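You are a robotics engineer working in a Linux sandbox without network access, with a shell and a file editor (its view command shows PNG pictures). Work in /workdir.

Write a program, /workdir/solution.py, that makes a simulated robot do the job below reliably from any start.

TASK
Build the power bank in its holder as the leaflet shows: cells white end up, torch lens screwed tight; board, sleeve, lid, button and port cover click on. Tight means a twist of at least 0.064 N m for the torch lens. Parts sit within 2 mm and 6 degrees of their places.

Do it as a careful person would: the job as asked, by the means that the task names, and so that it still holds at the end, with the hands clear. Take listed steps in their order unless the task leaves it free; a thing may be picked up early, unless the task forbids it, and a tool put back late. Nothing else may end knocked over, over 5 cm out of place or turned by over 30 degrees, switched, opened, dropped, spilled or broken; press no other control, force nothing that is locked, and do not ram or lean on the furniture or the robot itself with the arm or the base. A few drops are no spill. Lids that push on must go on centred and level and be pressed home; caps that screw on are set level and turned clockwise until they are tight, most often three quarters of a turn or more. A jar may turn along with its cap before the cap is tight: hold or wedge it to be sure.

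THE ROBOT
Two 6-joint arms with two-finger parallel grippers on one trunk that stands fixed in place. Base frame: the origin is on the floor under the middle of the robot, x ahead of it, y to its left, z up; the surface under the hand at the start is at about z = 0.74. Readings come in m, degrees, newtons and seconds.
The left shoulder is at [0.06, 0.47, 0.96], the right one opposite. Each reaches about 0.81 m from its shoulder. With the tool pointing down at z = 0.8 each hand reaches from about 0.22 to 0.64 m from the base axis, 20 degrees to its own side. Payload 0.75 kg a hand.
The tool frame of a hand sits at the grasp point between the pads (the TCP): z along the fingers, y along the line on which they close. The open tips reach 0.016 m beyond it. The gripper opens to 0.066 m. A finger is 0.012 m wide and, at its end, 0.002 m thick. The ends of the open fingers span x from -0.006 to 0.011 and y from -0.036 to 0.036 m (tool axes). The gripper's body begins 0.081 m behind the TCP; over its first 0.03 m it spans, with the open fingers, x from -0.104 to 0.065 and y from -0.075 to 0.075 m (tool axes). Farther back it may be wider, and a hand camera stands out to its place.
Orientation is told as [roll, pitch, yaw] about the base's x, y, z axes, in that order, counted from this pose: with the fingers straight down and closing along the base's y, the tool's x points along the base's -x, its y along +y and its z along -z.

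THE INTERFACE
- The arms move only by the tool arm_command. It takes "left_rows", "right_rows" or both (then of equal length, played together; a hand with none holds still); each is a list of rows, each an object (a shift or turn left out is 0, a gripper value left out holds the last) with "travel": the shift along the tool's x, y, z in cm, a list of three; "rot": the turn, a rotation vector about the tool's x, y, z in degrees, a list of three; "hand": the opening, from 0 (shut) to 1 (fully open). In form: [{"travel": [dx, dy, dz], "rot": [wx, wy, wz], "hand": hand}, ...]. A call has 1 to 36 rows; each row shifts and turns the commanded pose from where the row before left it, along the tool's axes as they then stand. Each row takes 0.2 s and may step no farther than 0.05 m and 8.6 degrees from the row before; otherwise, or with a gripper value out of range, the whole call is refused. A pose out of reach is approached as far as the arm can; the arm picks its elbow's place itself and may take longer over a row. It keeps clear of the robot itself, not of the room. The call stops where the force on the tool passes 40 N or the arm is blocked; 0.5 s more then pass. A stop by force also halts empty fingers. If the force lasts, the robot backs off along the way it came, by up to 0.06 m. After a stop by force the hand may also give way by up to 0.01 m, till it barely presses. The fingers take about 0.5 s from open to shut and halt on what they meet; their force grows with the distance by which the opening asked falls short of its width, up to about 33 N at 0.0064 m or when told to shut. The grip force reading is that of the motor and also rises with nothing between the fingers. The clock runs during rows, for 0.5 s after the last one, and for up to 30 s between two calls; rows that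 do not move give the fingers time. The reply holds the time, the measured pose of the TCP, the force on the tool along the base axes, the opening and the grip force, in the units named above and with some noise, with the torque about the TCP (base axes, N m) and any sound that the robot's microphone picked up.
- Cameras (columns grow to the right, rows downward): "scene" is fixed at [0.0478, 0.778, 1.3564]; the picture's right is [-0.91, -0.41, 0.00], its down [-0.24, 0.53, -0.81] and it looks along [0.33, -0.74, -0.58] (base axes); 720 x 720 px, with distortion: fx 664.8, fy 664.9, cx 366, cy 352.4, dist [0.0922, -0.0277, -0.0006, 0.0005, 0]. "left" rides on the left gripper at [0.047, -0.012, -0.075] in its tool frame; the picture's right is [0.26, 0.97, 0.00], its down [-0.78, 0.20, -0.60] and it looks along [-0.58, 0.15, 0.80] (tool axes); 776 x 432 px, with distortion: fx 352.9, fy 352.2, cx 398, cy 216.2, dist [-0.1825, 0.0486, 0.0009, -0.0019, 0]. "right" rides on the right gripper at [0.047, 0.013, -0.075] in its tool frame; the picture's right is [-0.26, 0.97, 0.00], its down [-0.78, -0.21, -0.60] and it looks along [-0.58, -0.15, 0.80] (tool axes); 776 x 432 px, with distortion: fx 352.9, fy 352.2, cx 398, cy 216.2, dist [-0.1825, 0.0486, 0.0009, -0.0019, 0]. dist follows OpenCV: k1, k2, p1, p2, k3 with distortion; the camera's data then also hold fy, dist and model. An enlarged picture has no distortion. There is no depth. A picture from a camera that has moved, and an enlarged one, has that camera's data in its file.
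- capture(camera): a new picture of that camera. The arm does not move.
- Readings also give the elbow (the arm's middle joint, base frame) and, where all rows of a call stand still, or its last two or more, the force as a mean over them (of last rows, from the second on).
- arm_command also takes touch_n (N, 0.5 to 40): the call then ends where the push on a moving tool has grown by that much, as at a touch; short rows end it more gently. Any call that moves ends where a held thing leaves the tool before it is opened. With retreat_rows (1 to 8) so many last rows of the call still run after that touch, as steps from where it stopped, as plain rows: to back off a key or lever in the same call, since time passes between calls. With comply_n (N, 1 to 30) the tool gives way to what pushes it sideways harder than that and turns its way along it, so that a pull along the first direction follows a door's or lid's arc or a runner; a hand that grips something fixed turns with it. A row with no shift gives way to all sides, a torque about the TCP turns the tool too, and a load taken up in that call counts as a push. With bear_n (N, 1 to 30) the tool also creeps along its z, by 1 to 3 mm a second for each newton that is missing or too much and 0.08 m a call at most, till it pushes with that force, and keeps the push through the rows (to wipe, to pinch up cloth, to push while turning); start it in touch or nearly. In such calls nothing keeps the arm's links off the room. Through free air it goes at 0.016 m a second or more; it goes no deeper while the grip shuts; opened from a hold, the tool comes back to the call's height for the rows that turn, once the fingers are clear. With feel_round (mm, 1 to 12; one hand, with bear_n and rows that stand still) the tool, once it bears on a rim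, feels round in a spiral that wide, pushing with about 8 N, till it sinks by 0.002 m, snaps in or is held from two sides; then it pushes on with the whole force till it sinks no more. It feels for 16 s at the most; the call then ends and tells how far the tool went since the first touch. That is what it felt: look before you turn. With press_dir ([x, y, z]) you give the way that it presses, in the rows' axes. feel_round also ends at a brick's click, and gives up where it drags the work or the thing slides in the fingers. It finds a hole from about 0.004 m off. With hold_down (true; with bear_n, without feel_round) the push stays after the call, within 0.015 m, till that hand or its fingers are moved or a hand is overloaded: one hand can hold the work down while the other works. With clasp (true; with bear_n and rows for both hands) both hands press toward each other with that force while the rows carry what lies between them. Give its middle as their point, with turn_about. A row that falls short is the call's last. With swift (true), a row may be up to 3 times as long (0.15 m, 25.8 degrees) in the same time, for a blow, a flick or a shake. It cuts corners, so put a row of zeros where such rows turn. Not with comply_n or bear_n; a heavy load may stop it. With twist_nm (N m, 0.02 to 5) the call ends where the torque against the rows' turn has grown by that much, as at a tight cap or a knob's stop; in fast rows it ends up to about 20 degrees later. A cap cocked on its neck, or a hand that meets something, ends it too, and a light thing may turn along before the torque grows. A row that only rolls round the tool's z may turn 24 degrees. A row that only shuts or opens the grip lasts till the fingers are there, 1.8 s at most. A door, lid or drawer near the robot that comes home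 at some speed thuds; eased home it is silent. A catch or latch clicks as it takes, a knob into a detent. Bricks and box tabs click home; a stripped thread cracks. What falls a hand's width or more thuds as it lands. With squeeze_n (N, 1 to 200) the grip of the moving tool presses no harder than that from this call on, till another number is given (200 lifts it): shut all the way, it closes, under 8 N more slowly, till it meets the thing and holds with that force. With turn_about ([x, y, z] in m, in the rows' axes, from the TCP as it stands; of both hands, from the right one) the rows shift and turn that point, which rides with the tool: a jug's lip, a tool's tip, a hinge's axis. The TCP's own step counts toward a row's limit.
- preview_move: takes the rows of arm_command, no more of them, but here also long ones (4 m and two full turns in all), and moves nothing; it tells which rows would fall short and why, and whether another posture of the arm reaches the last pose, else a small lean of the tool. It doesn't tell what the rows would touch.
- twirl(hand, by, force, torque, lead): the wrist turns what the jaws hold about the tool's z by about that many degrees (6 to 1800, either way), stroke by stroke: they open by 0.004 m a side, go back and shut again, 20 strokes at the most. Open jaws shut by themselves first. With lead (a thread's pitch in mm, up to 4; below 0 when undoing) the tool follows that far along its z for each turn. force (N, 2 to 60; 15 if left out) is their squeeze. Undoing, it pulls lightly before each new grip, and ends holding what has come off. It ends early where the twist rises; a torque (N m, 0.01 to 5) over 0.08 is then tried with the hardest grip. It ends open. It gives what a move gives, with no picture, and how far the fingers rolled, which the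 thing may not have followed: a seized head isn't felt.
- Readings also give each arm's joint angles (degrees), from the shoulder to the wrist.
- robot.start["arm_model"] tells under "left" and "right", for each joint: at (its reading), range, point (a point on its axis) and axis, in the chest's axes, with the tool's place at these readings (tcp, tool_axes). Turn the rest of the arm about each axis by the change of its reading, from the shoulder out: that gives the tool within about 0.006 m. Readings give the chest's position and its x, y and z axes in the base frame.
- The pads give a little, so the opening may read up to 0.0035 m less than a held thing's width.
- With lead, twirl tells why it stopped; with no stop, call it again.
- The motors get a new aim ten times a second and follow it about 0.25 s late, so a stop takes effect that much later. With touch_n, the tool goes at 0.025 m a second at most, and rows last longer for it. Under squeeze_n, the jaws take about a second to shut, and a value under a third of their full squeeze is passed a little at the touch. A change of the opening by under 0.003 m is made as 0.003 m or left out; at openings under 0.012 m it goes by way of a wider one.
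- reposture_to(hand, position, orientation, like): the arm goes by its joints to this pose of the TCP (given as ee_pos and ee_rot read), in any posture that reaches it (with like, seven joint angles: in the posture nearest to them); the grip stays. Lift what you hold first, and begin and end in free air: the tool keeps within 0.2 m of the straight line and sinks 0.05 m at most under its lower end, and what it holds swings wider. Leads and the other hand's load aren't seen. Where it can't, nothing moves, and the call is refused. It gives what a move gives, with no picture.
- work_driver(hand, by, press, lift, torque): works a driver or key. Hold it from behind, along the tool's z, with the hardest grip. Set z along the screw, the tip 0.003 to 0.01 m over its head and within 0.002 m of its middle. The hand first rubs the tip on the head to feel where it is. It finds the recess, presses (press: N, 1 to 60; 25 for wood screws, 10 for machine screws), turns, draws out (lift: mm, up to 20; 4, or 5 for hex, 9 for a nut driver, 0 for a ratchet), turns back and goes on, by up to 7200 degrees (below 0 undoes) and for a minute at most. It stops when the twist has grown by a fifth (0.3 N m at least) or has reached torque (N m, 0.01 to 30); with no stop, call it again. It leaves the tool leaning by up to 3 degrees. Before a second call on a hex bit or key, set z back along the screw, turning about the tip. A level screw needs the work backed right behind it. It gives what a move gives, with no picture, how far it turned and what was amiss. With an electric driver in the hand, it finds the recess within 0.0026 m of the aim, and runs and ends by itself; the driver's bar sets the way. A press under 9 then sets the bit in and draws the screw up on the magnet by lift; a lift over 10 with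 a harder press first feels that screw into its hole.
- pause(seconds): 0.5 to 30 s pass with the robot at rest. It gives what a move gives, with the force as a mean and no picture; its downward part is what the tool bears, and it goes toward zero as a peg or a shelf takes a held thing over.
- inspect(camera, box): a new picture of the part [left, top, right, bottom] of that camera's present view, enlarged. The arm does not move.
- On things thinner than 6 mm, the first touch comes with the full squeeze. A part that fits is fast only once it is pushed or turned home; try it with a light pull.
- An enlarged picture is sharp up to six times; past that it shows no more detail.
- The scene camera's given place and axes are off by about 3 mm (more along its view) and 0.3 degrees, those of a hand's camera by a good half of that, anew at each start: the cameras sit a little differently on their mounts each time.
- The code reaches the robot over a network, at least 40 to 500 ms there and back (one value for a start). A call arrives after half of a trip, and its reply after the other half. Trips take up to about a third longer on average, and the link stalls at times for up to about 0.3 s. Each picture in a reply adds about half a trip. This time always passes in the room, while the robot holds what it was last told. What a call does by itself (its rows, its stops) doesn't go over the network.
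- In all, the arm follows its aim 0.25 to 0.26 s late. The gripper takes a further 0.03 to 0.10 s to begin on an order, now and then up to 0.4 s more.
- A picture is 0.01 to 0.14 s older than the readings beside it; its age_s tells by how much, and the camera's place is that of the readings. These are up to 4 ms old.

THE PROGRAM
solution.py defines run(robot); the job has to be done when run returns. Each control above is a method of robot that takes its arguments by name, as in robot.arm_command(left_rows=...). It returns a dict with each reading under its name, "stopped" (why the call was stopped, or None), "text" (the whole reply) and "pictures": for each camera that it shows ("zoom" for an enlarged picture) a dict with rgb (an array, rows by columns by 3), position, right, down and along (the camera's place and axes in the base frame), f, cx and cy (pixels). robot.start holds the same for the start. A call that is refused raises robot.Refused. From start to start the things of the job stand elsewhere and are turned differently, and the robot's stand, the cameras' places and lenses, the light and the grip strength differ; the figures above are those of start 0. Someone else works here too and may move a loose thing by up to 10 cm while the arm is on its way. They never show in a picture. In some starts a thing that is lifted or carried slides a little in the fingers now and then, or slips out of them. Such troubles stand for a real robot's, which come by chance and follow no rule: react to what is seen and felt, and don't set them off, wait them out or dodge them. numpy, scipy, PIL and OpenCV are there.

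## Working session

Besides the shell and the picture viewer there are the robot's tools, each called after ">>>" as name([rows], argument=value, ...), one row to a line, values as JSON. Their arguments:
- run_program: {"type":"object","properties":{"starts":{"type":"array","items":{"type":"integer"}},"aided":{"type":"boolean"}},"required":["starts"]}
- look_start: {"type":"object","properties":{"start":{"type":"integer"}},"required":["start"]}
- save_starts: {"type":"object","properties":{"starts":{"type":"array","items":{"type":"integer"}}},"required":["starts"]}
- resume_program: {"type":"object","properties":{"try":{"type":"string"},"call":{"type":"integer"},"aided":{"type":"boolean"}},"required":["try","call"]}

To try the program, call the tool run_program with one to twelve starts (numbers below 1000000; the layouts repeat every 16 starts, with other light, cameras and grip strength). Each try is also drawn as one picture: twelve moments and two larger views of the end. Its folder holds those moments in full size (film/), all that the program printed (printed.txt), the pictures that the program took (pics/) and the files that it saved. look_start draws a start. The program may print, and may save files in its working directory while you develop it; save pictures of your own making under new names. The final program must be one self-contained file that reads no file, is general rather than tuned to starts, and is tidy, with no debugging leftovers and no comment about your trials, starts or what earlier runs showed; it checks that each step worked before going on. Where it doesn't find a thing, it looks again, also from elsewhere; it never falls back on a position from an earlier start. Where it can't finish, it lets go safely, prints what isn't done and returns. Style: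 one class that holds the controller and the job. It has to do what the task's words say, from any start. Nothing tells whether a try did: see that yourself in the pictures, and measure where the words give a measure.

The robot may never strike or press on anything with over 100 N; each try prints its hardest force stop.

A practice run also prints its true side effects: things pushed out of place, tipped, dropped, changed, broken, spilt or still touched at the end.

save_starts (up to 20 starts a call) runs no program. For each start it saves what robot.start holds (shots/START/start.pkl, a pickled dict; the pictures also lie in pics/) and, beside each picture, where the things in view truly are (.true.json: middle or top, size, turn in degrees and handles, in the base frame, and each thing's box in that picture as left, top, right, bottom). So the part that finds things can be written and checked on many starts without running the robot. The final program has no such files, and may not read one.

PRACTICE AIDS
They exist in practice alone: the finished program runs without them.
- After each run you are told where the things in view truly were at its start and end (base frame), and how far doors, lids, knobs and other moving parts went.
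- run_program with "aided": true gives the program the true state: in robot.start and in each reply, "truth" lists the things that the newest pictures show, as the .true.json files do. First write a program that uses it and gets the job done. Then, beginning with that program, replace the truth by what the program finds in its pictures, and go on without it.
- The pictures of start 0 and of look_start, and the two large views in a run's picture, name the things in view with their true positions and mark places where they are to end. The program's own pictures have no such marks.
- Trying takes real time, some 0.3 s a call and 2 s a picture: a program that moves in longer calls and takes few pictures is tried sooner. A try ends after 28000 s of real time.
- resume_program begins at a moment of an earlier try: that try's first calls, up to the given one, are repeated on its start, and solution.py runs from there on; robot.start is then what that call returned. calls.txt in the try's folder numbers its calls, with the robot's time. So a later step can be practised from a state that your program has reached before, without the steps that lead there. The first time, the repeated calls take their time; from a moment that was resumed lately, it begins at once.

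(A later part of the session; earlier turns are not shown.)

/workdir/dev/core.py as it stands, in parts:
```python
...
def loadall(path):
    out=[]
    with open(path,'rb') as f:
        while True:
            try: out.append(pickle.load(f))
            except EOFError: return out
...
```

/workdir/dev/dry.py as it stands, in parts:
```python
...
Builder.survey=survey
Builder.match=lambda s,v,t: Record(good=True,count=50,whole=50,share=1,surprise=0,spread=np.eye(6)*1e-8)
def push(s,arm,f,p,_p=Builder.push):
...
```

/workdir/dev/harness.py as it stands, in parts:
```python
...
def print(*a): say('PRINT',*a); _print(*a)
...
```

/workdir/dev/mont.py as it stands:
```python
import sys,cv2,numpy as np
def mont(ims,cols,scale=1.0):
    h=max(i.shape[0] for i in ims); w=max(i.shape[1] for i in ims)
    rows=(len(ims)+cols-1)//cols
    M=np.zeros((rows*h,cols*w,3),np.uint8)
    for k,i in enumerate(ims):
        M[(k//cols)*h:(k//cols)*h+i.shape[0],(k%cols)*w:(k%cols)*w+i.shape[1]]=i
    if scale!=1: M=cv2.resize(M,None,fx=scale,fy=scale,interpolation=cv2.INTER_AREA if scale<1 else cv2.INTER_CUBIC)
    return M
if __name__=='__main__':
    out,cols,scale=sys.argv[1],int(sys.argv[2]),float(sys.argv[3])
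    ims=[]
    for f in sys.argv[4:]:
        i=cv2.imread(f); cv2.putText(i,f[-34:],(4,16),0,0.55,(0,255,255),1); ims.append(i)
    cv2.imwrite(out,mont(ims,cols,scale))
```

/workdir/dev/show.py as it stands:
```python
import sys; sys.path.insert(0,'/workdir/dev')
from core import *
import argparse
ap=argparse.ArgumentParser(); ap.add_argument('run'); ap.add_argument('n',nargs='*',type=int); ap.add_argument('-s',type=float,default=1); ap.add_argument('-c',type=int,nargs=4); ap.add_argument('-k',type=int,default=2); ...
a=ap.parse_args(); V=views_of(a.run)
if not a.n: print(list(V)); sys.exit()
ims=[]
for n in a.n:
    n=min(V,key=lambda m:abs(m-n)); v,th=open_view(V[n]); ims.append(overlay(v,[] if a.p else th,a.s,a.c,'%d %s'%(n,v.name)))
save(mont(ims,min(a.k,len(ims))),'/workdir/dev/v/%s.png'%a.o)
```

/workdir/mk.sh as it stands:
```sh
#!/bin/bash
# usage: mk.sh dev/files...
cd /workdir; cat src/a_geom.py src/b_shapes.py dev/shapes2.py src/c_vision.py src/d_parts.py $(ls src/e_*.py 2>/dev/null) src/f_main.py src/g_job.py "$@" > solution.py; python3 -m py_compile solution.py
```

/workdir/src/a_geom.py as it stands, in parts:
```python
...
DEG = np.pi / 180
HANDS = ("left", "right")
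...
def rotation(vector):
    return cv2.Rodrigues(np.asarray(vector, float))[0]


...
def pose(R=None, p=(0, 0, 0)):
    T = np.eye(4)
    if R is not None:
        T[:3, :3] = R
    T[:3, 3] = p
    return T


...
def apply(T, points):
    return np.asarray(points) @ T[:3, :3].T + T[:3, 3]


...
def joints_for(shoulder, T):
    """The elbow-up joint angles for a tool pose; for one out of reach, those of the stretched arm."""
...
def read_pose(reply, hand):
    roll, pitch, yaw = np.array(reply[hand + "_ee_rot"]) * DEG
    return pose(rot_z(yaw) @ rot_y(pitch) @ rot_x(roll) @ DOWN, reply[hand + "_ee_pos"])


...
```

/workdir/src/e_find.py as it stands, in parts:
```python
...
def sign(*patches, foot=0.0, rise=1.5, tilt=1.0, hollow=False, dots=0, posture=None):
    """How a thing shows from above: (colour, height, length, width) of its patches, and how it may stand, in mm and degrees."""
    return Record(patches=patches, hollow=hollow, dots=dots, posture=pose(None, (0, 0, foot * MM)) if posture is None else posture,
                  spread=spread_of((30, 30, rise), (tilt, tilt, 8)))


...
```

```bash
cd /workdir; ./mk.sh dev/harness.py; sed -i 's/Builder.match=lambda s,v,t:/Builder.match=lambda s,v,t,w=0:/' dev/dry.py; python3 dev/dry.py 1 | tail -4
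```

```text
638 890s FIN button False [0.0 0.0 0.0 0.0 0.0 0.0]
left err [0.0 0.0 0.0 0.0 0.0 0.0] [0.0 0.0 0.0 0.0 0.0 0.0] [0.0 0.0 0.0 0.0 0.0 0.0] [0.0 0.0 0.0 0.0 0.0 0.0]
right err [0.0 0.0 0.0 0.0 0.0 0.0] [0.0 0.0 0.0 0.0 0.0 0.0] [0.0 0.0 0.0 0.0 0.0 0.0] [0.0 0.0 0.0 0.0 0.0 0.0]
```

>>> run_program(starts=[16,18,19,24,29,30])

```text
start 16: the program ran to its end; ended at 365 s after 231 calls; force stops 0; side effects: none; picture: runs/021_start16/film.png
truly, at the start (base frame, m): blue contact plate middle [0.34, -0.058, 0.752], turned -89.0 degrees; deep cell frame middle [0.35, 0.19, 0.752], turned -177.0 degrees; round cell middle [0.535, 0.416, 0.776], turned -88.0 degrees; round cell middle [0.536, 0.38, 0.776], turned -88.0 degrees; round cell middle [0.537, 0.344, 0.776], turned -88.0 degrees; round cell middle [0.538, 0.308, 0.776], turned -88.0 degrees; round cell middle [0.55, 0.151, 0.772], turned 78.0 degrees; round cell middle [0.347, 0.423, 0.772], turned -90.0 degrees; round cell middle [0.356, 0.298, 0.772], turned 173.0 degrees; round cell middle [0.499, 0.343, 0.776], turned -88.0 degrees; round cell middle [0.5, 0.307, 0.776], turned -88.0 degrees; round cell middle [0.378, 0.129, 0.772], turned 15.0 degrees; shallow cell frame middle [0.323, -0.335, 0.746], turned -71.0 degrees; red contact plate middle [0.428, -0.056, 0.756], turned -89.0 degrees; charger board middle [0.516, -0.054, 0.754], turned -89.0 degrees; power bank sleeve middle [0.536, -0.285, 0.781], turned 13.0 degrees
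truly, at the end (base frame, m): blue contact plate middle [0.478, 0.102, 0.754], turned -90.0 degrees; deep cell frame middle [0.479, 0.099, 0.767], turned 90.0 degrees; round cell middle [0.535, 0.416, 0.776], turned -88.0 degrees; round cell middle [0.536, 0.38, 0.776], turned -88.0 degrees; round cell middle [0.537, 0.344, 0.776], turned -88.0 degrees; round cell middle [0.538, 0.308, 0.776], turned -88.0 degrees; round cell middle [0.482, 0.079, 0.786], turned 18.0 degrees; round cell middle [0.347, 0.423, 0.772], turned -90.0 degrees; round cell middle [0.356, 0.298, 0.772], turned 173.0 degrees; round cell middle [0.499, 0.343, 0.776], turned -88.0 degrees; round cell middle [0.5, 0.307, 0.776], turned -88.0 degrees; round cell middle [0.378, 0.129, 0.772], turned 15.0 degrees; shallow cell frame middle [0.323, -0.335, 0.746], turned -71.0 degrees; red contact plate middle [0.428, -0.056, 0.756], turned -89.0 degrees; charger board middle [0.516, -0.054, 0.754], turned -89.0 degrees; power bank sleeve middle [0.536, -0.285, 0.781], turned 13.0 degrees
Trying again: the cell isn't where it should be.
FAILED at 231 364s

start 18: the program ran to its end; ended at 1100 s after 746 calls; force stops 0; side effects: none; picture: runs/021_start18/film.png
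truly, at the start (base frame, m): blue contact plate middle [0.3, -0.075, 0.752], turned -90.0 degrees; deep cell frame middle [0.345, 0.075, 0.752], turned -75.0 degrees; round cell middle [0.441, 0.39, 0.776], turned -87.0 degrees; round cell middle [0.443, 0.354, 0.776], turned -87.0 degrees; round cell middle [0.445, 0.318, 0.776], turned -87.0 degrees; round cell middle [0.447, 0.282, 0.776], turned -87.0 degrees; round cell middle [0.499, 0.211, 0.772], turned 57.0 degrees; round cell middle [0.278, 0.304, 0.772], turned 49.0 degrees; round cell middle [0.405, 0.352, 0.776], turned -87.0 degrees; round cell middle [0.407, 0.316, 0.776], turned -87.0 degrees; round cell middle [0.409, 0.28, 0.776], turned -87.0 degrees; round cell middle [0.359, 0.185, 0.772], turned -136.0 degrees; shallow cell frame middle [0.337, -0.236, 0.746], turned 96.0 degrees; red contact plate middle [0.388, -0.075, 0.756], turned -90.0 degrees; charger board middle [0.486, -0.133, 0.752], turned -62.0 degrees; power bank sleeve middle [0.552, -0.269, 0.781], turned -87.0 degrees
truly, at the end (base frame, m): power bank sleeve middle [0.428, 0.1, 0.793], turned -91.0 degrees; power bank lid middle [0.428, 0.1, 0.839], turned -91.0 degrees; power button middle [0.316, 0.204, 0.745], turned 98.0 degrees; port cover middle [0.612, 0.351, 0.744], turned 72.0 degrees; torch lens middle [0.428, 0.138, 0.85], turned -85.0 degrees; cell rack middle [0.42, 0.318, 0.749], turned -87.0 degrees; display rest middle [0.388, 0.56, 0.745], turned -90.0 degrees; plate rest middle [0.388, -0.075, 0.745], turned -90.0 degrees; power bank base middle [0.428, 0.1, 0.752], turned -90.0 degrees; power bank leaflet middle [0.637, 0.1, 0.873], turned -90.0 degrees
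Trying again: the shallow left the fingers.
Trying again: the board left the fingers.
Trying again: the lens isn't where it should be.
FAILED at 746 1100s

start 19: the program ran to its end; ended at 737 s after 491 calls; force stops 0; side effects: none; picture: runs/021_start19/film.png
truly, at the start (base frame, m): blue contact plate middle [0.335, -0.127, 0.752], turned -83.0 degrees; deep cell frame middle [0.363, 0.258, 0.752], turned -174.0 degrees; round cell middle [0.485, 0.394, 0.772], turned 17.0 degrees; round cell middle [0.507, 0.291, 0.776], turned -90.0 degrees; round cell middle [0.507, 0.255, 0.776], turned -90.0 degrees; round cell middle [0.507, 0.219, 0.776], turned -90.0 degrees; round cell middle [0.543, 0.14, 0.772], turned 117.0 degrees; round cell middle [0.469, 0.327, 0.776], turned -90.0 degrees; round cell middle [0.469, 0.291, 0.776], turned -90.0 degrees; round cell middle [0.469, 0.255, 0.776], turned -90.0 degrees; round cell middle [0.469, 0.219, 0.776], turned -90.0 degrees; round cell middle [0.396, 0.066, 0.772], turned 110.0 degrees; shallow cell frame middle [0.348, -0.319, 0.746], turned 114.0 degrees; red contact plate middle [0.422, -0.116, 0.756], turned -83.0 degrees; charger board middle [0.486, -0.129, 0.752], turned 109.0 degrees; power bank sleeve middle [0.628, -0.261, 0.781], turned -90.0 degrees
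truly, at the end (base frame, m): deep cell frame middle [0.477, 0.049, 0.762], turned 90.0 degrees; round cell middle [0.467, 0.091, 0.783], turned 64.0 degrees; round cell middle [0.466, 0.028, 0.783], turned -126.0 degrees; round cell middle [0.466, 0.007, 0.783], turned 136.0 degrees; round cell middle [0.488, 0.07, 0.783], turned -122.0 degrees; round cell middle [0.488, 0.028, 0.783], turned 78.0 degrees; round cell middle [0.467, 0.07, 0.783], turned -128.0 degrees; round cell middle [0.467, 0.049, 0.783], turned -102.0 degrees; round cell middle [0.488, 0.091, 0.783], turned -178.0 degrees; round cell middle [0.488, 0.049, 0.783], turned -116.0 degrees; round cell middle [0.487, 0.007, 0.783], turned 123.0 degrees; shallow cell frame middle [0.477, 0.049, 0.813], turned -90.0 degrees; red contact plate middle [0.476, 0.048, 0.821], turned -90.0 degrees; charger board middle [0.476, 0.048, 0.829], turned -91.0 degrees; power bank sleeve middle [0.628, -0.261, 0.781], turned -90.0 degrees; power bank lid middle [0.514, -0.296, 0.751], turned 85.0 degrees
Trying again: no hand can bring the sleeve to its place.
Trying again: no hand can bring the sleeve to its place.
Trying again: no hand can bring the sleeve to its place.
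Trying again: no hand can bring the sleeve to its place.
FAILED at 491 737s

start 24: the program ran to its end; ended at 572 s after 372 calls; force stops 0; side effects: none; picture: runs/021_start24/film.png
truly, at the start (base frame, m): blue contact plate middle [0.34, -0.206, 0.752], turned -90.0 degrees; deep cell frame middle [0.386, -0.053, 0.752], turned -120.0 degrees; round cell middle [0.572, 0.223, 0.772], turned -5.0 degrees; round cell middle [0.471, 0.164, 0.776], turned -89.0 degrees; round cell middle [0.472, 0.128, 0.776], turned -89.0 degrees; round cell middle [0.472, 0.092, 0.776], turned -89.0 degrees; round cell middle [0.547, 0.092, 0.772], turned 13.0 degrees; round cell middle [0.304, 0.239, 0.772], turned 127.0 degrees; round cell middle [0.404, 0.164, 0.772], turned -21.0 degrees; round cell middle [0.434, 0.127, 0.776], turned -89.0 degrees; round cell middle [0.434, 0.091, 0.776], turned -89.0 degrees; round cell middle [0.435, 0.055, 0.776], turned -89.0 degrees; shallow cell frame middle [0.329, -0.371, 0.746], turned 61.0 degrees; red contact plate middle [0.428, -0.207, 0.756], turned -90.0 degrees; charger board middle [0.516, -0.207, 0.754], turned -90.0 degrees; power bank sleeve middle [0.619, -0.44, 0.781], turned 61.0 degrees
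truly, at the end (base frame, m): deep cell frame middle [0.478, -0.05, 0.762], turned -90.0 degrees; round cell middle [0.572, 0.223, 0.772], turned -5.0 degrees; round cell middle [0.47, 0.16, 0.776], turned -89.0 degrees; round cell middle [0.471, 0.124, 0.776], turned -89.0 degrees; round cell middle [0.489, -0.071, 0.783], turned -22.0 degrees; round cell middle [0.488, -0.031, 0.805], turned 25.0 degrees; round cell middle [0.304, 0.239, 0.772], turned 127.0 degrees; round cell middle [0.404, 0.164, 0.772], turned -21.0 degrees; round cell middle [0.433, 0.124, 0.776], turned -89.0 degrees; round cell middle [0.489, -0.051, 0.783], turned -74.0 degrees; round cell middle [0.489, -0.092, 0.783], turned -95.0 degrees; shallow cell frame middle [0.329, -0.371, 0.746], turned 61.0 degrees; red contact plate middle [0.428, -0.207, 0.756], turned -90.0 degrees; charger board middle [0.516, -0.207, 0.754], turned -90.0 degrees; power bank sleeve middle [0.619, -0.44, 0.781], turned 61.0 degrees; power bank lid middle [0.443, -0.417, 0.751], turned -81.0 degrees
Trying again: the fingers missed the cell.
Trying again: the cell doesn't go in.
FAILED at 372 572s

start 29: the program ran to its end; ended at 548 s after 349 calls; force stops 0; side effects: none; picture: runs/021_start29/film.png
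truly, at the start (base frame, m): blue contact plate middle [0.278, -0.002, 0.752], turned -92.0 degrees; deep cell frame middle [0.297, 0.143, 0.752], turned 23.0 degrees; round cell middle [0.48, 0.477, 0.772], turned 162.0 degrees; round cell middle [0.457, 0.391, 0.776], turned -90.0 degrees; round cell middle [0.457, 0.355, 0.776], turned -90.0 degrees; round cell middle [0.457, 0.319, 0.776], turned -90.0 degrees; round cell middle [0.345, 0.284, 0.772], turned 148.0 degrees; round cell middle [0.263, 0.381, 0.772], turned 139.0 degrees; round cell middle [0.271, 0.321, 0.772], turned -167.0 degrees; round cell middle [0.296, 0.257, 0.772], turned 140.0 degrees; round cell middle [0.419, 0.319, 0.776], turned -90.0 degrees; round cell middle [0.419, 0.283, 0.776], turned -90.0 degrees; shallow cell frame middle [0.31, -0.151, 0.746], turned 158.0 degrees; red contact plate middle [0.366, -0.005, 0.756], turned -92.0 degrees; charger board middle [0.431, 0.007, 0.752], turned -98.0 degrees; power bank sleeve middle [0.478, -0.246, 0.781], turned -138.0 degrees
truly, at the end (base frame, m): deep cell frame middle [0.428, 0.151, 0.762], turned -90.0 degrees; round cell middle [0.48, 0.477, 0.772], turned 162.0 degrees; round cell middle [0.454, 0.392, 0.776], turned -92.0 degrees; round cell middle [0.463, 0.366, 0.782], turned -103.0 degrees; round cell middle [0.438, 0.193, 0.783], turned -127.0 degrees; round cell middle [0.439, 0.129, 0.783], turned 95.0 degrees; round cell middle [0.263, 0.381, 0.772], turned 139.0 degrees; round cell middle [0.271, 0.321, 0.772], turned -167.0 degrees; round cell middle [0.439, 0.15, 0.783], turned 99.0 degrees; round cell middle [0.439, 0.171, 0.783], turned 179.0 degrees; round cell middle [0.439, 0.108, 0.783], turned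 -73.0 degrees; shallow cell frame middle [0.31, -0.151, 0.746], turned 158.0 degrees; red contact plate middle [0.366, -0.005, 0.756], turned -92.0 degrees; charger board middle [0.431, 0.007, 0.752], turned -98.0 degrees; power bank sleeve middle [0.478, -0.246, 0.781], turned -138.0 degrees; power bank lid middle [0.321, -0.251, 0.751], turned 168.0 degrees
Trying again: the deep isn't where it should be.
Trying again: the cell left the fingers.
Trying again: the cell isn't where it should be.
FAILED at 349 547s

start 30: the program ran to its end; ended at 408 s after 259 calls; force stops 0; side effects: none; picture: runs/021_start30/film.png
truly, at the start (base frame, m): blue contact plate middle [0.28, -0.102, 0.752], turned -91.0 degrees; deep cell frame middle [0.285, 0.243, 0.752], turned -163.0 degrees; round cell middle [0.457, 0.327, 0.776], turned -90.0 degrees; round cell middle [0.457, 0.291, 0.776], turned -90.0 degrees; round cell middle [0.457, 0.255, 0.776], turned -90.0 degrees; round cell middle [0.512, 0.205, 0.772], turned 58.0 degrees; round cell middle [0.498, 0.003, 0.772], turned -147.0 degrees; round cell middle [0.328, 0.357, 0.772], turned 7.0 degrees; round cell middle [0.373, 0.242, 0.772], turned -110.0 degrees; round cell middle [0.419, 0.255, 0.776], turned -90.0 degrees; round cell middle [0.419, 0.219, 0.776], turned -90.0 degrees; round cell middle [0.291, 0.104, 0.772], turned 172.0 degrees; shallow cell frame middle [0.301, -0.257, 0.746], turned 158.0 degrees; red contact plate middle [0.368, -0.104, 0.756], turned -91.0 degrees; charger board middle [0.456, -0.106, 0.754], turned -91.0 degrees; power bank sleeve middle [0.571, -0.291, 0.781], turned -78.0 degrees
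truly, at the end (base frame, m): blue contact plate middle [0.427, 0.049, 0.75], turned -90.0 degrees; deep cell frame middle [0.427, 0.049, 0.763], turned 90.0 degrees; round cell middle [0.457, 0.291, 0.776], turned -90.0 degrees; round cell middle [0.457, 0.255, 0.776], turned -90.0 degrees; round cell middle [0.512, 0.205, 0.772], turned 58.0 degrees; round cell middle [0.438, 0.007, 0.783], turned -126.0 degrees; round cell middle [0.328, 0.357, 0.772], turned 7.0 degrees; round cell middle [0.373, 0.242, 0.772], turned -110.0 degrees; round cell middle [0.419, 0.255, 0.776], turned -90.0 degrees; round cell middle [0.419, 0.219, 0.776], turned -90.0 degrees; round cell middle [0.495, 0.029, 0.754], turned 74.0 degrees; shallow cell frame middle [0.301, -0.257, 0.746], turned 158.0 degrees; red contact plate middle [0.368, -0.104, 0.756], turned -91.0 degrees; charger board middle [0.456, -0.106, 0.754], turned -91.0 degrees; power bank sleeve middle [0.571, -0.291, 0.781], turned -78.0 degrees; power bank lid middle [0.426, -0.313, 0.751], turned 114.0 degrees
Trying again: the cell isn't where it should be.
FAILED at 259 408s
```

```bash
cd /workdir; for s in 16 18 19 24 29 30; do echo "== $s"; grep -A30 Traceback runs/021_start$s/log.txt | grep -E "Error" | cut -c1-200; done; awk '/PLAN shallow/{p=1} p' runs/021_start18/log.txt | grep -v -E ' look [lr] *$' | cut -c1-170 | sed 's/ M \[.*//' | head -150
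```

```text
== 16
    raise RuntimeError(f"the {thing.kind} isn't where it should be")
RuntimeError: the cell isn't where it should be
    raise LookupError(f"the {kind} is nowhere to be seen")
LookupError: the cell is nowhere to be seen
== 18
    raise RuntimeError(f"the {thing.kind} isn't where it should be")
RuntimeError: the lens isn't where it should be
    raise LookupError(f"the {kind} is nowhere to be seen")
LookupError: the lens is nowhere to be seen
== 19
    raise LookupError(f"the {kind} couldn't be fitted")
LookupError: the sleeve couldn't be fitted
== 24
    raise RuntimeError(f"the {arm.held.kind} doesn't go in")
RuntimeError: the cell doesn't go in
    raise LookupError(f"the {kind} is nowhere to be seen")
LookupError: the cell is nowhere to be seen
== 29
    raise RuntimeError(f"the {thing.kind} isn't where it should be")
RuntimeError: the cell isn't where it should be
    raise LookupError(f"the {kind} is nowhere to be seen")
LookupError: the cell is nowhere to be seen
== 30
    raise RuntimeError(f"the {thing.kind} isn't where it should be")
RuntimeError: the cell isn't where it should be
    raise LookupError(f"the {kind} is nowhere to be seen")
LookupError: the cell is nowhere to be seen
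373 504s PLAN shallow [336.1 -241.9 739.6 -0.1 0.0 95.9] right direct cost 2.9 lean 32 at [15.0 0.0 7.3] cpu 0.4
376 517s look r shallow:350/1.00/2 
378 519s look r shallow:334/1.00/1 
380 521s look r shallow:284/1.00/1 
381 522s steer 1 [-0.5 -0.6 0.8 -0.3 0.3 0.2]
382 523s attach shallow width 43.4 27.2
   ! 383 ['stopped in row 4 (right hand): the held thing left the tool; the commanded pose is now the measured one']
PRINT Trying again: the shallow left the fingers.
386 533s PLAN shallow [326.2 -235.9 739.7 0.2 -0.9 106.9] right direct cost 2.9 lean 32 at [15.0 0.0 7.3] cpu 0.4
388 540s look r shallow:350/1.00/1 
390 542s look r shallow:344/1.00/1 
392 544s look r shallow:284/1.00/2 
393 545s steer 1 [0.2 -0.3 0.5 -0.2 0.1 -0.3]
394 546s attach shallow width 43.4 26.5
396 548s look r shallow:245/0.97/0 hand[-0.3 -0.1 0.5 -0.3 -0.0 0.1]
399 558s look r shallow:245/0.95/1 hand[-0.3 -0.3 0.5 0.2 -0.1 0.2]
401 560s look r shallow:245/0.96/0 hand[-0.2 -0.3 0.5 0.3 -0.1 0.2]
411 570s steer 10 [0.7 0.4 0.5 -0.1 0.3 -0.0]
    f 412 [-0.4 -0.8 7.1 0.1 0.1 0.1] F [-4.3 -4.6 1.0]
    f 413 [-0.8 -0.4 7.0 -0.1 0.1 -0.1] F [2.8 2.8 -1.3]
    f 414 [-0.9 -0.5 7.1 -0.1 0.1 0.1] F [4.9 5.3 -0.9]
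    f 415 [-0.9 0.2 7.2 0.2 0.3 -0.0] F [4.7 5.2 -0.3]
417 581s look r shallow:245/0.95/0 hand[-0.1 -0.4 0.4 0.4 -0.0 0.1]
420 584s steer 3 [-0.2 0.0 0.2 0.1 -0.1 0.2]
    f 421 [0.8 0.1 5.4 0.0 0.1 -0.1] F [-0.2 -1.6 2.2]
    f 422 [-1.1 1.7 6.2 0.6 0.7 -0.1] F [-4.2 -5.3 4.5]
    f 423 [-0.9 0.3 4.3 0.4 0.5 0.2] F [1.4 2.6 -0.8]
425 590s look r holder?:34/0.18/0 shallow:316/0.85/1 
425 590s REL shallow [-0.6 0.7 -0.2 0.0 -0.2 -0.1] sd [0.1 0.0 0.2 0.2 0.5 0.0]
425 590s PLAN red [388.4 -81.6 750.5 0.0 0.2 89.5] left direct cost 3.1 lean -24 at [-5.0 0.0 7.3] cpu 0.3
430 611s look l red:178/0.98/1 
432 612s look l red:171/0.99/0 
434 614s look l red:157/0.96/0 
435 615s steer 1 [-1.2 -0.8 0.9 0.5 0.3 -0.2]
436 617s attach red width 10.9 26.7
438 618s look l red:101/0.99/1 hand[1.1 0.6 0.1 0.0 -0.2 -0.0]
440 623s look l red:101/1.00/0 hand[1.0 0.5 0.0 -0.0 -0.3 0.2]
442 625s look l red:101/0.99/0 hand[0.9 0.5 -0.1 -0.2 -0.3 0.3]
443 626s steer 1 [0.3 0.1 -0.1 0.1 -0.2 0.0]
    f 444 [0.5 -0.1 -0.1 -0.1 -0.2 -179.8] F [-0.6 0.3 3.1]
    f 445 [0.8 -0.6 -0.2 -0.2 -0.2 180.0] F [0.6 -2.6 -0.6]
447 630s look l red:162/0.93/0 
447 630s REL red [-0.0 -0.5 -0.1 -0.7 0.0 -0.1] sd [0.0 0.2 0.3 0.2 0.3 0.1]
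447 630s PLAN board [485.6 -140.1 744.4 6.2 -0.4 -61.9] right relay [267.9 40.0 740.0 0.0 0.0 30.0] cost 8.5 lean 0 at [0.0 0.0 4.0] cpu 2.1
451 649s look r board:123/0.89/0 
453 651s look r board:171/0.89/1 
455 652s look r board:170/0.87/1 
456 653s steer 1 [-1.3 0.6 0.7 0.4 0.2 0.1]
457 655s attach board width 36.7 26.6
459 656s look r board:122/0.80/14 hand[-1.8 0.7 -1.7 -5.4 0.4 0.4]
461 662s look r deep?:184/0.51/1 board:122/0.79/0 cell?:26/0.50/2 shallow?:110/0.14/1 hand[-2.0 0.7 -1.8 -5.7 0.3 0.5]
   ! 462 ['stopped in row 6 (right hand): the held thing left the tool; the commanded pose is now the measured one']
PRINT Trying again: the board left the fingers.
467 679s look l deep?:144/0.44/5 
467 679s PLAN board [272.3 56.5 740.3 -0.2 0.1 50.9] left direct cost 0.8 lean 8 at [0.0 0.0 3.9] cpu 0.9
469 686s look l board:180/0.96/3 
471 688s look l board:171/0.92/1 
473 690s look l board:162/0.91/1 
474 691s steer 1 [0.4 0.4 -0.6 0.6 0.2 -0.1]
475 692s attach board width 37.0 27.5
477 694s look l board:134/0.87/0 hand[0.2 -0.6 -0.3 0.4 -0.2 -0.0]
480 703s look l board:135/0.87/0 hand[0.3 -0.7 -0.2 0.6 -0.1 -0.0]
482 704s look l board:134/0.87/0 hand[0.3 -0.8 0.1 0.7 0.1 0.0]
491 713s steer 9 [0.3 -0.2 0.6 0.1 0.2 0.1]
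    f 492 [1.9 1.0 0.5 0.3 -0.6 0.2] F [-2.9 4.1 0.8]
    f 493 [1.5 1.5 0.1 0.4 -0.1 0.0] F [4.0 -3.5 -0.5]
    f 494 [1.2 0.7 -0.2 0.5 -0.3 0.1] F [0.1 -0.7 12.9]
   ! 495 ['heard: snap']
    f 495 [1.2 0.5 -1.5 0.3 -0.7 0.2] F [0.3 0.7 20.0]
    f 496 [1.1 -0.7 -1.9 -0.1 -1.1 0.6] F [0.3 0.9 24.1]
    f 497 [0.6 -1.8 -5.2 -0.6 -1.7 0.9] F [5.1 -5.0 32.2]
    f 498 [0.0 -1.4 -4.4 -0.6 -1.6 0.9] F [-1.0 1.2 0.0]
499 723s look l red?:42/0.17/0 shallow?:61/0.38/13 board:132/0.86/7 hand[-0.1 -0.6 -3.5 0.3 -1.4 0.2]
    f 500 [-0.7 -2.0 -0.1 -0.2 -0.0 0.8] F [-0.9 1.2 -0.7]
502 726s look l holder?:54/0.30/5 board:179/0.94/0 
502 726s REL board [-0.1 0.2 -0.8 0.4 -0.2 0.5] sd [0.0 0.1 0.2 0.2 0.4 0.1]
504 728s look l board:82/0.89/1 
506 730s steer 1 [-0.7 -0.8 1.4 0.3 0.4 -0.0]
515 741s look l board:193/0.88/1 
515 741s FIN board False [-0.3 0.1 -0.6 0.2 -0.0 0.4]
515 741s PLAN sleeve [551.0 -276.6 739.5 0.1 -0.2 92.2] right direct cost 3.4 lean 40 at [15.0 0.0 75.2] cpu 0.4
520 759s look r sleeve:465/0.73/2 
522 761s look r sleeve:392/0.73/2 
524 763s steer 2 [1.2 -0.7 0.9 -0.8 -0.2 0.1]
525 764s attach sleeve width 50.7 26.8
527 766s look r sleeve:322/0.67/1 hand[1.6 0.6 0.5 -0.3 -0.1 0.0]
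529 773s look r sleeve:322/0.61/0 shallow:128/0.85/16 hand[1.6 0.7 0.4 -0.4 -0.0 0.0]
531 775s look r sleeve:322/0.66/1 hand[1.6 0.7 0.4 -0.2 -0.0 0.0]
541 785s steer 10 [0.9 -0.1 0.6 -0.7 0.4 0.2]
    f 542 [-0.1 -0.9 66.0 -0.0 0.1 180.0] F [-3.4 -4.0 -1.2]
    f 543 [-5.2 0.1 37.1 0.2 1.0 -179.9] F [1.2 2.3 1.9]
544 788s look r sleeve?:304/0.32/7 shallow?:60/0.15/0 board?:159/0.20/0 hand[1.6 0.7 0.4 -0.2 -0.0 0.0]
554 799s steer 10 [0.1 0.2 0.4 -0.4 0.3 0.1]
    f 555 [1.0 -0.8 22.5 0.1 0.1 179.9] F [-2.5 -3.0 0.3]
    f 556 [-3.7 2.5 16.4 0.7 1.3 -179.8] F [-5.7 -10.9 12.1]
    f 557 [-1.6 3.1 10.3 0.2 0.9 -179.8] F [0.5 -2.3 4.3]
    f 558 [4.2 3.3 4.8 -0.3 0.2 179.9] F [0.5 -4.0 9.6]
    f 559 [6.1 3.0 3.1 -0.2 -0.1 180.0] F [3.5 3.6 19.3]
    f 560 [6.6 3.2 2.8 0.1 -0.3 -179.8] F [6.2 7.6 27.1]
563 812s look r sleeve?:227/0.53/7 shallow?:48/0.04/0 hand[1.4 0.8 0.4 -0.2 -0.0 0.0]
    f 564 [9.4 0.4 -0.9 0.4 -1.3 -179.1] F [-1.0 0.1 -0.2]
566 815s look r holder?:28/0.29/1 sleeve:290/0.66/15 shallow?:75/0.16/0 
566 815s REL sleeve [3.5 -0.6 2.2 -0.1 2.9 1.9] sd [0.7 0.5 0.3 0.5 0.5 0.1]
566 815s FIN sleeve False [3.5 -0.6 2.2 -0.1 2.9 1.9]
566 815s PLAN lid [428.1 -321.4 737.2 -0.7 0.1 78.3] right direct cost 2.9 lean 32 at [15.0 0.0 12.1] cpu 0.4
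569 826s look r lid:235/1.00/2 
571 827s look r lid:204/1.00/1 
573 829s look r lid:153/1.00/1 
576 832s steer 3 [-0.1 -0.5 -0.6 -0.2 -0.3 0.2]
577 833s attach lid width 50.7 27.4
579 835s look r lid:115/1.00/1 hand[0.8 -0.6 0.1 0.1 0.2 0.3]
582 846s look r lid:115/1.00/0 hand[0.8 -0.6 0.1 0.1 0.2 0.3]
584 847s look r lid:115/1.00/0 hand[0.8 -0.6 0.1 0.0 0.2 0.3]
594 857s steer 10 [1.8 -1.0 1.1 0.0 -0.5 -0.5]
    f 595 [-0.1 0.5 2.0 0.2 0.2 -0.3] F [3.4 3.9 2.6]
    f 596 [-0.8 1.9 2.1 0.1 0.2 -0.5] F [2.6 4.3 0.8]
    f 597 [-0.2 0.9 0.8 -0.1 -0.2 -1.0] F [-0.8 -1.2 11.9]
   ! 598 ['heard: snap']
    f 598 [1.1 0.3 -0.4 -0.3 -0.6 -1.2] F [3.8 5.0 20.2]
    f 599 [1.4 0.5 -1.2 0.0 -1.0 -1.2] F [1.7 3.7 25.6]
    f 600 [1.9 0.8 -3.2 1.3 -1.7 -0.7] F [7.0 11.1 31.9]
    f 601 [1.5 0.4 -2.1 1.5 -1.7 -0.9] F [-1.2 -1.4 -1.4]
602 867s look r lid:115/0.99/14 hand[0.9 -0.9 -1.6 2.0 -0.7 0.4]
    f 603 [0.8 1.0 0.3 -0.4 -0.6 -1.2] F [3.0 2.2 0.0]
605 870s look r lid:195/0.99/5 
605 870s REL lid [-1.7 -1.8 -1.9 -4.1 -1.4 -3.1] sd [0.1 0.0 0.2 0.2 0.4 0.0]
607 872s look r lid:120/1.00/1 
614 879s steer 6 [-0.7 -0.5 -3.0 -0.6 -0.3 -0.4]
   ! 619 ['heard: snap']
623 890s look r lid:229/1.00/8 
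623 890s FIN lid False [-4.7 0.1 -5.9 0.0 0.1 1.1]
623 890s PLAN lens [354.0 339.4 740.0 -0.2 0.3 -0.2] left direct cost 0.3 lean 0 at [0.0 0.0 8.0] cpu 0.8
627 906s look l lens:72/0.99/0 
629 908s look l lens:72/0.99/1 
631 910s look l lens:72/0.99/1 
632 911s steer 1 [0.4 0.3 0.4 -0.2 -0.2 0.0]
633 912s attach lens width 26.3 27.2
635 914s look l lens:57/0.84/0 hand[-0.0 -0.4 -0.1 -0.6 -0.6 0.0]
637 919s look l holder?:35/0.14/2 sleeve?:140/0.24/15 lens:57/0.74/0 cover?:70/0.36/3 hand[0.0 -0.5 -0.1 -0.4 -0.3 0.0]
    f 638 [-1.0 1.4 9.0 -0.1 0.0 73.2] F [3.4 -3.6 -0.3]
639 921s look l holder?:35/0.20/2 sleeve?:157/0.55/30 lid?:68/0.18/13 lens:57/0.65/0 cover?:69/0.36/2 hand[-0.1 -0.4 -0.1 -1.0 -1.1 0.0]
641 923s steer 2 [0.1 -0.1 0.2 0.3 0.4 3.2]
    f 642 [0.8 2.5 5.6 0.6 -0.1 73.2] F [-4.1 5.0 7.9]
643 925s look l holder?:37/0.22/2 sleeve?:124/0.26/17 lens:57/0.65/0 cover?:54/0.20/5 hand[-0.1 -0.4 0.1 -1.1 -1.3 0.0]
   ! 644 ['fingers rolled: 691.0', 'strokes: 7', 'stopped: the twist at the wrist rose to the torque asked for']
    f 645 [0.6 3.8 -4.7 0.4 0.0 80.6] F [3.2 -3.6 0.3]
647 994s look l holder?:34/0.53/13 sleeve?:157/0.22/7 lid:134/0.57/20 lens?:68/0.10/13 cover?:96/0.47/1 
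649 996s look l holder?:48/0.35/13 sleeve?:134/0.19/8 lid?:155/0.54/3 lens?:72/0.10/12 
PRINT Trying again: the lens isn't where it should be.
651 1000s look l holder?:38/0.11/0 
```

```bash
cd /workdir; python3 dev/show.py runs/021_start18 502 531 544 566 605 623 639 647 -s 0.85 -k 2
```

```text
(no output)
```

View /workdir/dev/v/a.png

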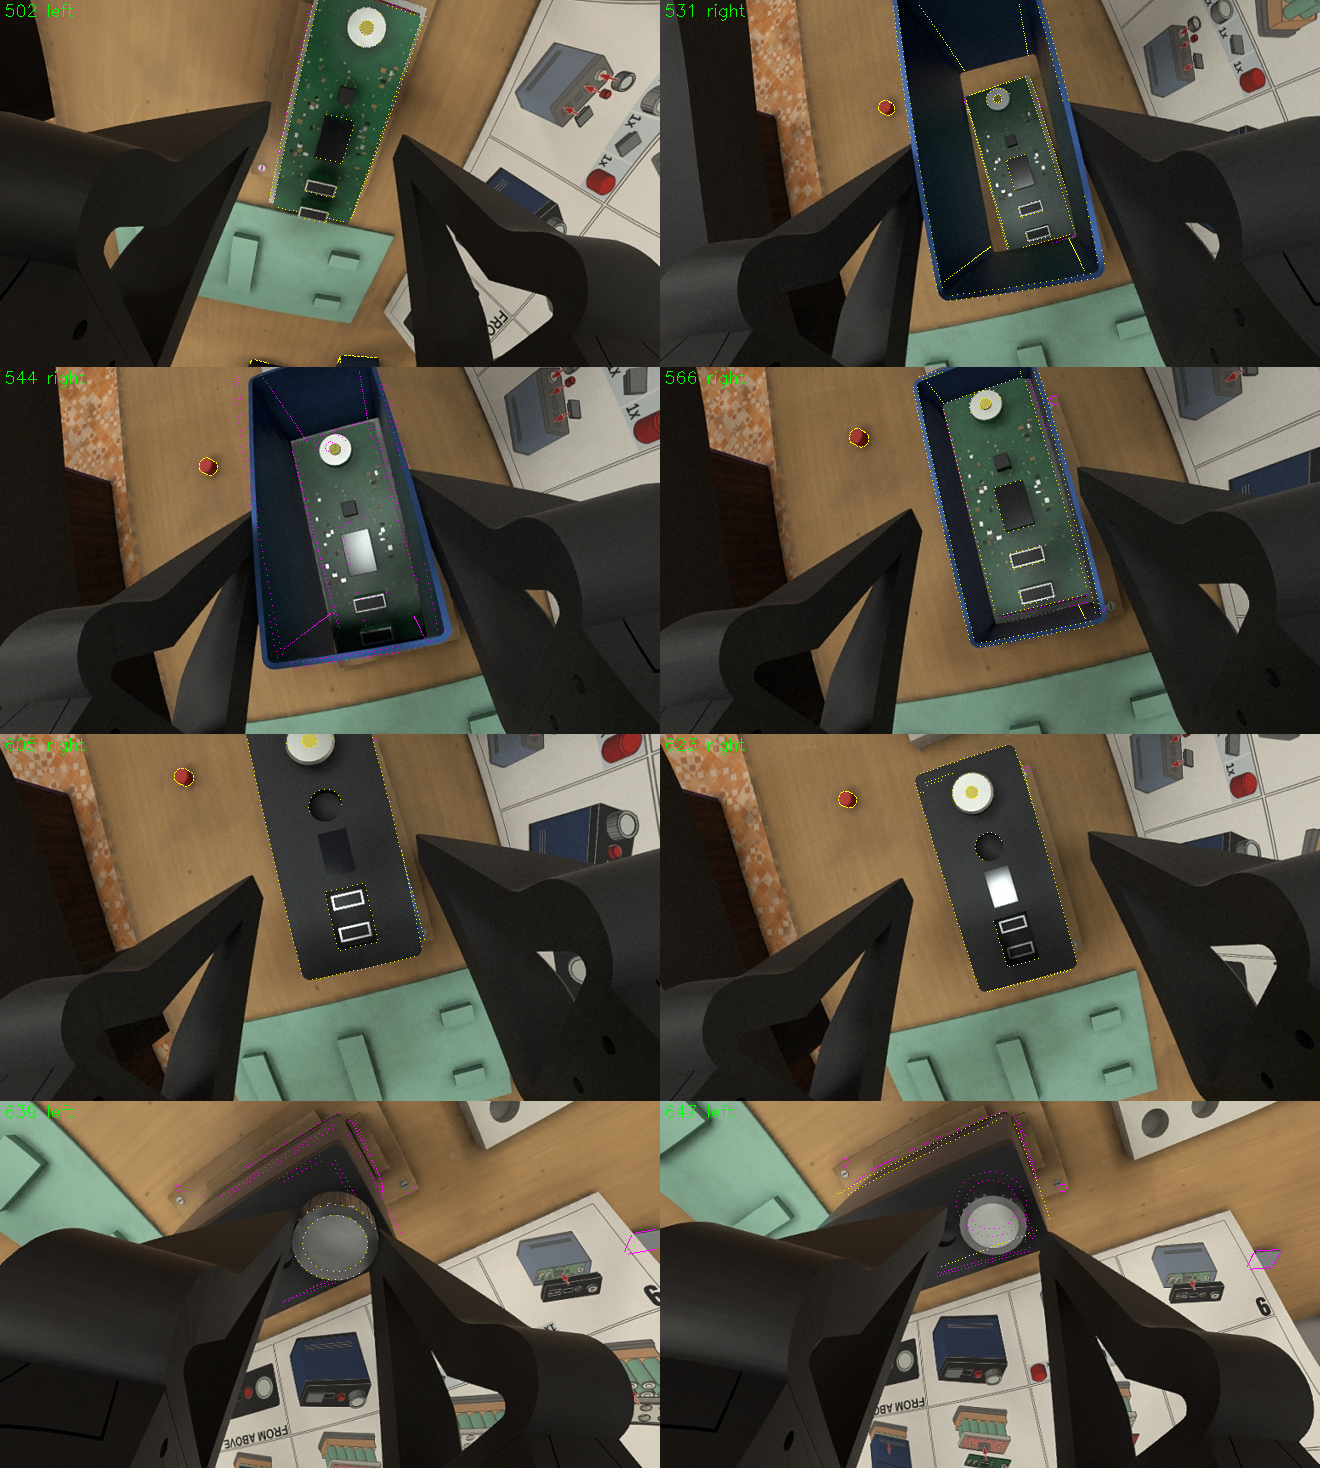

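```bash
cd /workdir; cat > dev/k5.py <<'E'
import sys; sys.path.insert(0,'/workdir/dev')
from core import *
def calls(d,h):
    tape=loadall(d+'/tape.pkl'); r0=tape[0][3]
    chest=pose(np.array(r0["chest axes"]).T,r0["chest position"]); sh=apply(chest,r0["arm_model"][h]["point"][1])
    aim=read_pose(r0,h); out=[]; q0=joints_for(sh,aim); last=r0
    for n,name,kw,r in tape[1:]:
        if name=='capture': continue
        q=joints_for(sh,read_pose(r,h))
        if name=='arm_command' and h+'_rows' in kw:
            A=[joints_for(sh,aim)]
            for row in kw[h+'_rows']: aim=aim@pose(rotation(np.array(row['rot'])*DEG),np.array(row['travel'])/100); A.append(joints_for(sh,aim))
            if r['stopped']: aim=read_pose(r,h)
            else: out.append(Record(n=n,A=np.array(A),q0=q0,q=q,F=np.array(r[h+'_ft_force']),M=np.array(r[h+'_torque']),sh=sh,w=r[h+'_width'],g=r[h+'_gripper_force'],dt=r['t']-last['t'],qr=np.array(r[h+'_joint angles']),kw=kw))
        elif name=='twirl': aim=read_pose(r,h)
        q0=q; last=r
    return out
if __name__=='__main__':
  for d in sorted(glob.glob('runs/021*')):
    for h in HANDS:
        C=calls(d,h)
        if len(C)<40: continue
        txt=''
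        for j in range(6):
            X=[];Y=[]
            for c in C:
                a=c.A[:,j]; dq=c.q[j]-c.q0[j]; k=max(len(a)-6,0); mv=a[-1]-a[k]
                if abs(dq)>0.3*DEG and mv*dq>0 and np.all(np.diff(a[k:])*mv>=-1e-6) and abs(c.F[2])<5 and abs(mv)>0.3*DEG: X.append(np.sign(dq)); Y.append((a[-1]-c.q[j])/DEG)
            X=np.array(X);Y=np.array(Y); p,m=np.median(Y[X>0]),np.median(Y[X<0])
            txt+=' | %5.2f %5.2f ~%.2f'%((p+m)/2,(p-m)/2,np.std(Y-np.where(X>0,p,m)))
        print(d[-2:],h[0],'%3d'%len(C),txt)
E
python3 dev/k5.py
```

```text
16 l 102  |  0.01  0.03 ~0.21 | -0.52  0.76 ~0.48 |  0.15  0.38 ~0.62 |  0.07  0.37 ~0.26 | -0.31  0.01 ~0.39 | -0.08  0.09 ~0.26
18 l 348  |  0.16 -0.01 ~0.22 | -0.36  0.71 ~0.40 |  0.04  0.38 ~0.48 |  0.06  0.28 ~0.37 | -0.14  0.16 ~0.33 | -0.03  0.12 ~0.24
18 r 177  |  0.03 -0.03 ~0.23 | -0.34  0.85 ~0.45 | -0.29  0.39 ~0.48 | -0.29  0.14 ~0.52 |  0.05  0.18 ~0.35 |  0.30  0.00 ~0.32
19 l 251  | -0.14 -0.01 ~0.14 | -0.66  0.87 ~0.33 |  0.05  0.36 ~0.41 |  0.32  0.15 ~0.31 | -0.01  0.18 ~0.29 | -0.05  0.13 ~0.25
19 r 104  |  0.01 -0.04 ~0.14 | -0.47  0.78 ~0.48 |  0.49  0.15 ~0.83 | -0.04  0.22 ~0.27 | -0.21  0.11 ~0.47 | -0.05  0.25 ~0.27
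24 l  94  | -0.17 -0.12 ~0.21 |  0.20  0.68 ~0.53 | -0.48  0.44 ~0.47 |  0.42  0.45 ~0.34 |  0.20  0.10 ~0.33 | -0.14  0.13 ~0.36
24 r 160  | -0.29  0.07 ~0.23 | -0.86  0.95 ~0.47 |  0.40  0.39 ~0.63 |  0.57  0.19 ~0.30 | -0.38  0.16 ~0.38 | -0.18  0.17 ~0.31
29 l 181  |  0.13  0.05 ~0.20 | -0.47  0.81 ~0.39 |  0.12  0.32 ~0.42 | -0.16  0.24 ~0.36 | -0.21  0.14 ~0.27 |  0.05  0.11 ~0.22
30 l 102  | -0.01 -0.05 ~0.14 | -0.31  0.79 ~0.43 |  0.07  0.40 ~0.48 |  0.20  0.45 ~0.30 | -0.23  0.12 ~0.32 | -0.09  0.18 ~0.26
30 r  57  | -0.00 -0.02 ~0.16 | -0.52  0.89 ~0.38 |  0.03  0.44 ~0.44 |  0.07  0.32 ~0.26 | -0.13  0.16 ~0.30 |  0.07  0.05 ~0.27
```

```bash
cd /workdir; ls; wc -l src/*.py dev/shapes2.py dev/harness.py solution.py; cat mk.sh; ls runs | tail -20
```

```text
__pycache__
dev
mk.sh
old
pics
runs
shots
solution.py
src
start0
   195 src/a_geom.py
    94 src/b_shapes.py
   271 src/c_vision.py
   117 src/d_parts.py
   115 src/e_find.py
   457 src/f_main.py
   334 src/g_job.py
    43 dev/shapes2.py
    74 dev/harness.py
  1700 solution.py
  3400 total
#!/bin/bash
# usage: mk.sh dev/files...
cd /workdir; cat src/a_geom.py src/b_shapes.py dev/shapes2.py src/c_vision.py src/d_parts.py $(ls src/e_*.py 2>/dev/null) src/f_main.py src/g_job.py "$@" > solution.py; python3 -m py_compile solution.py
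019_start19
019_start20
019_start21
019_start23
019_start24
019_start26
019_start27
019_start29
020_start16
020_start18
020_start19
020_start24
020_start29
020_start30
021_start16
021_start18
021_start19
021_start24
021_start29
021_start30
```

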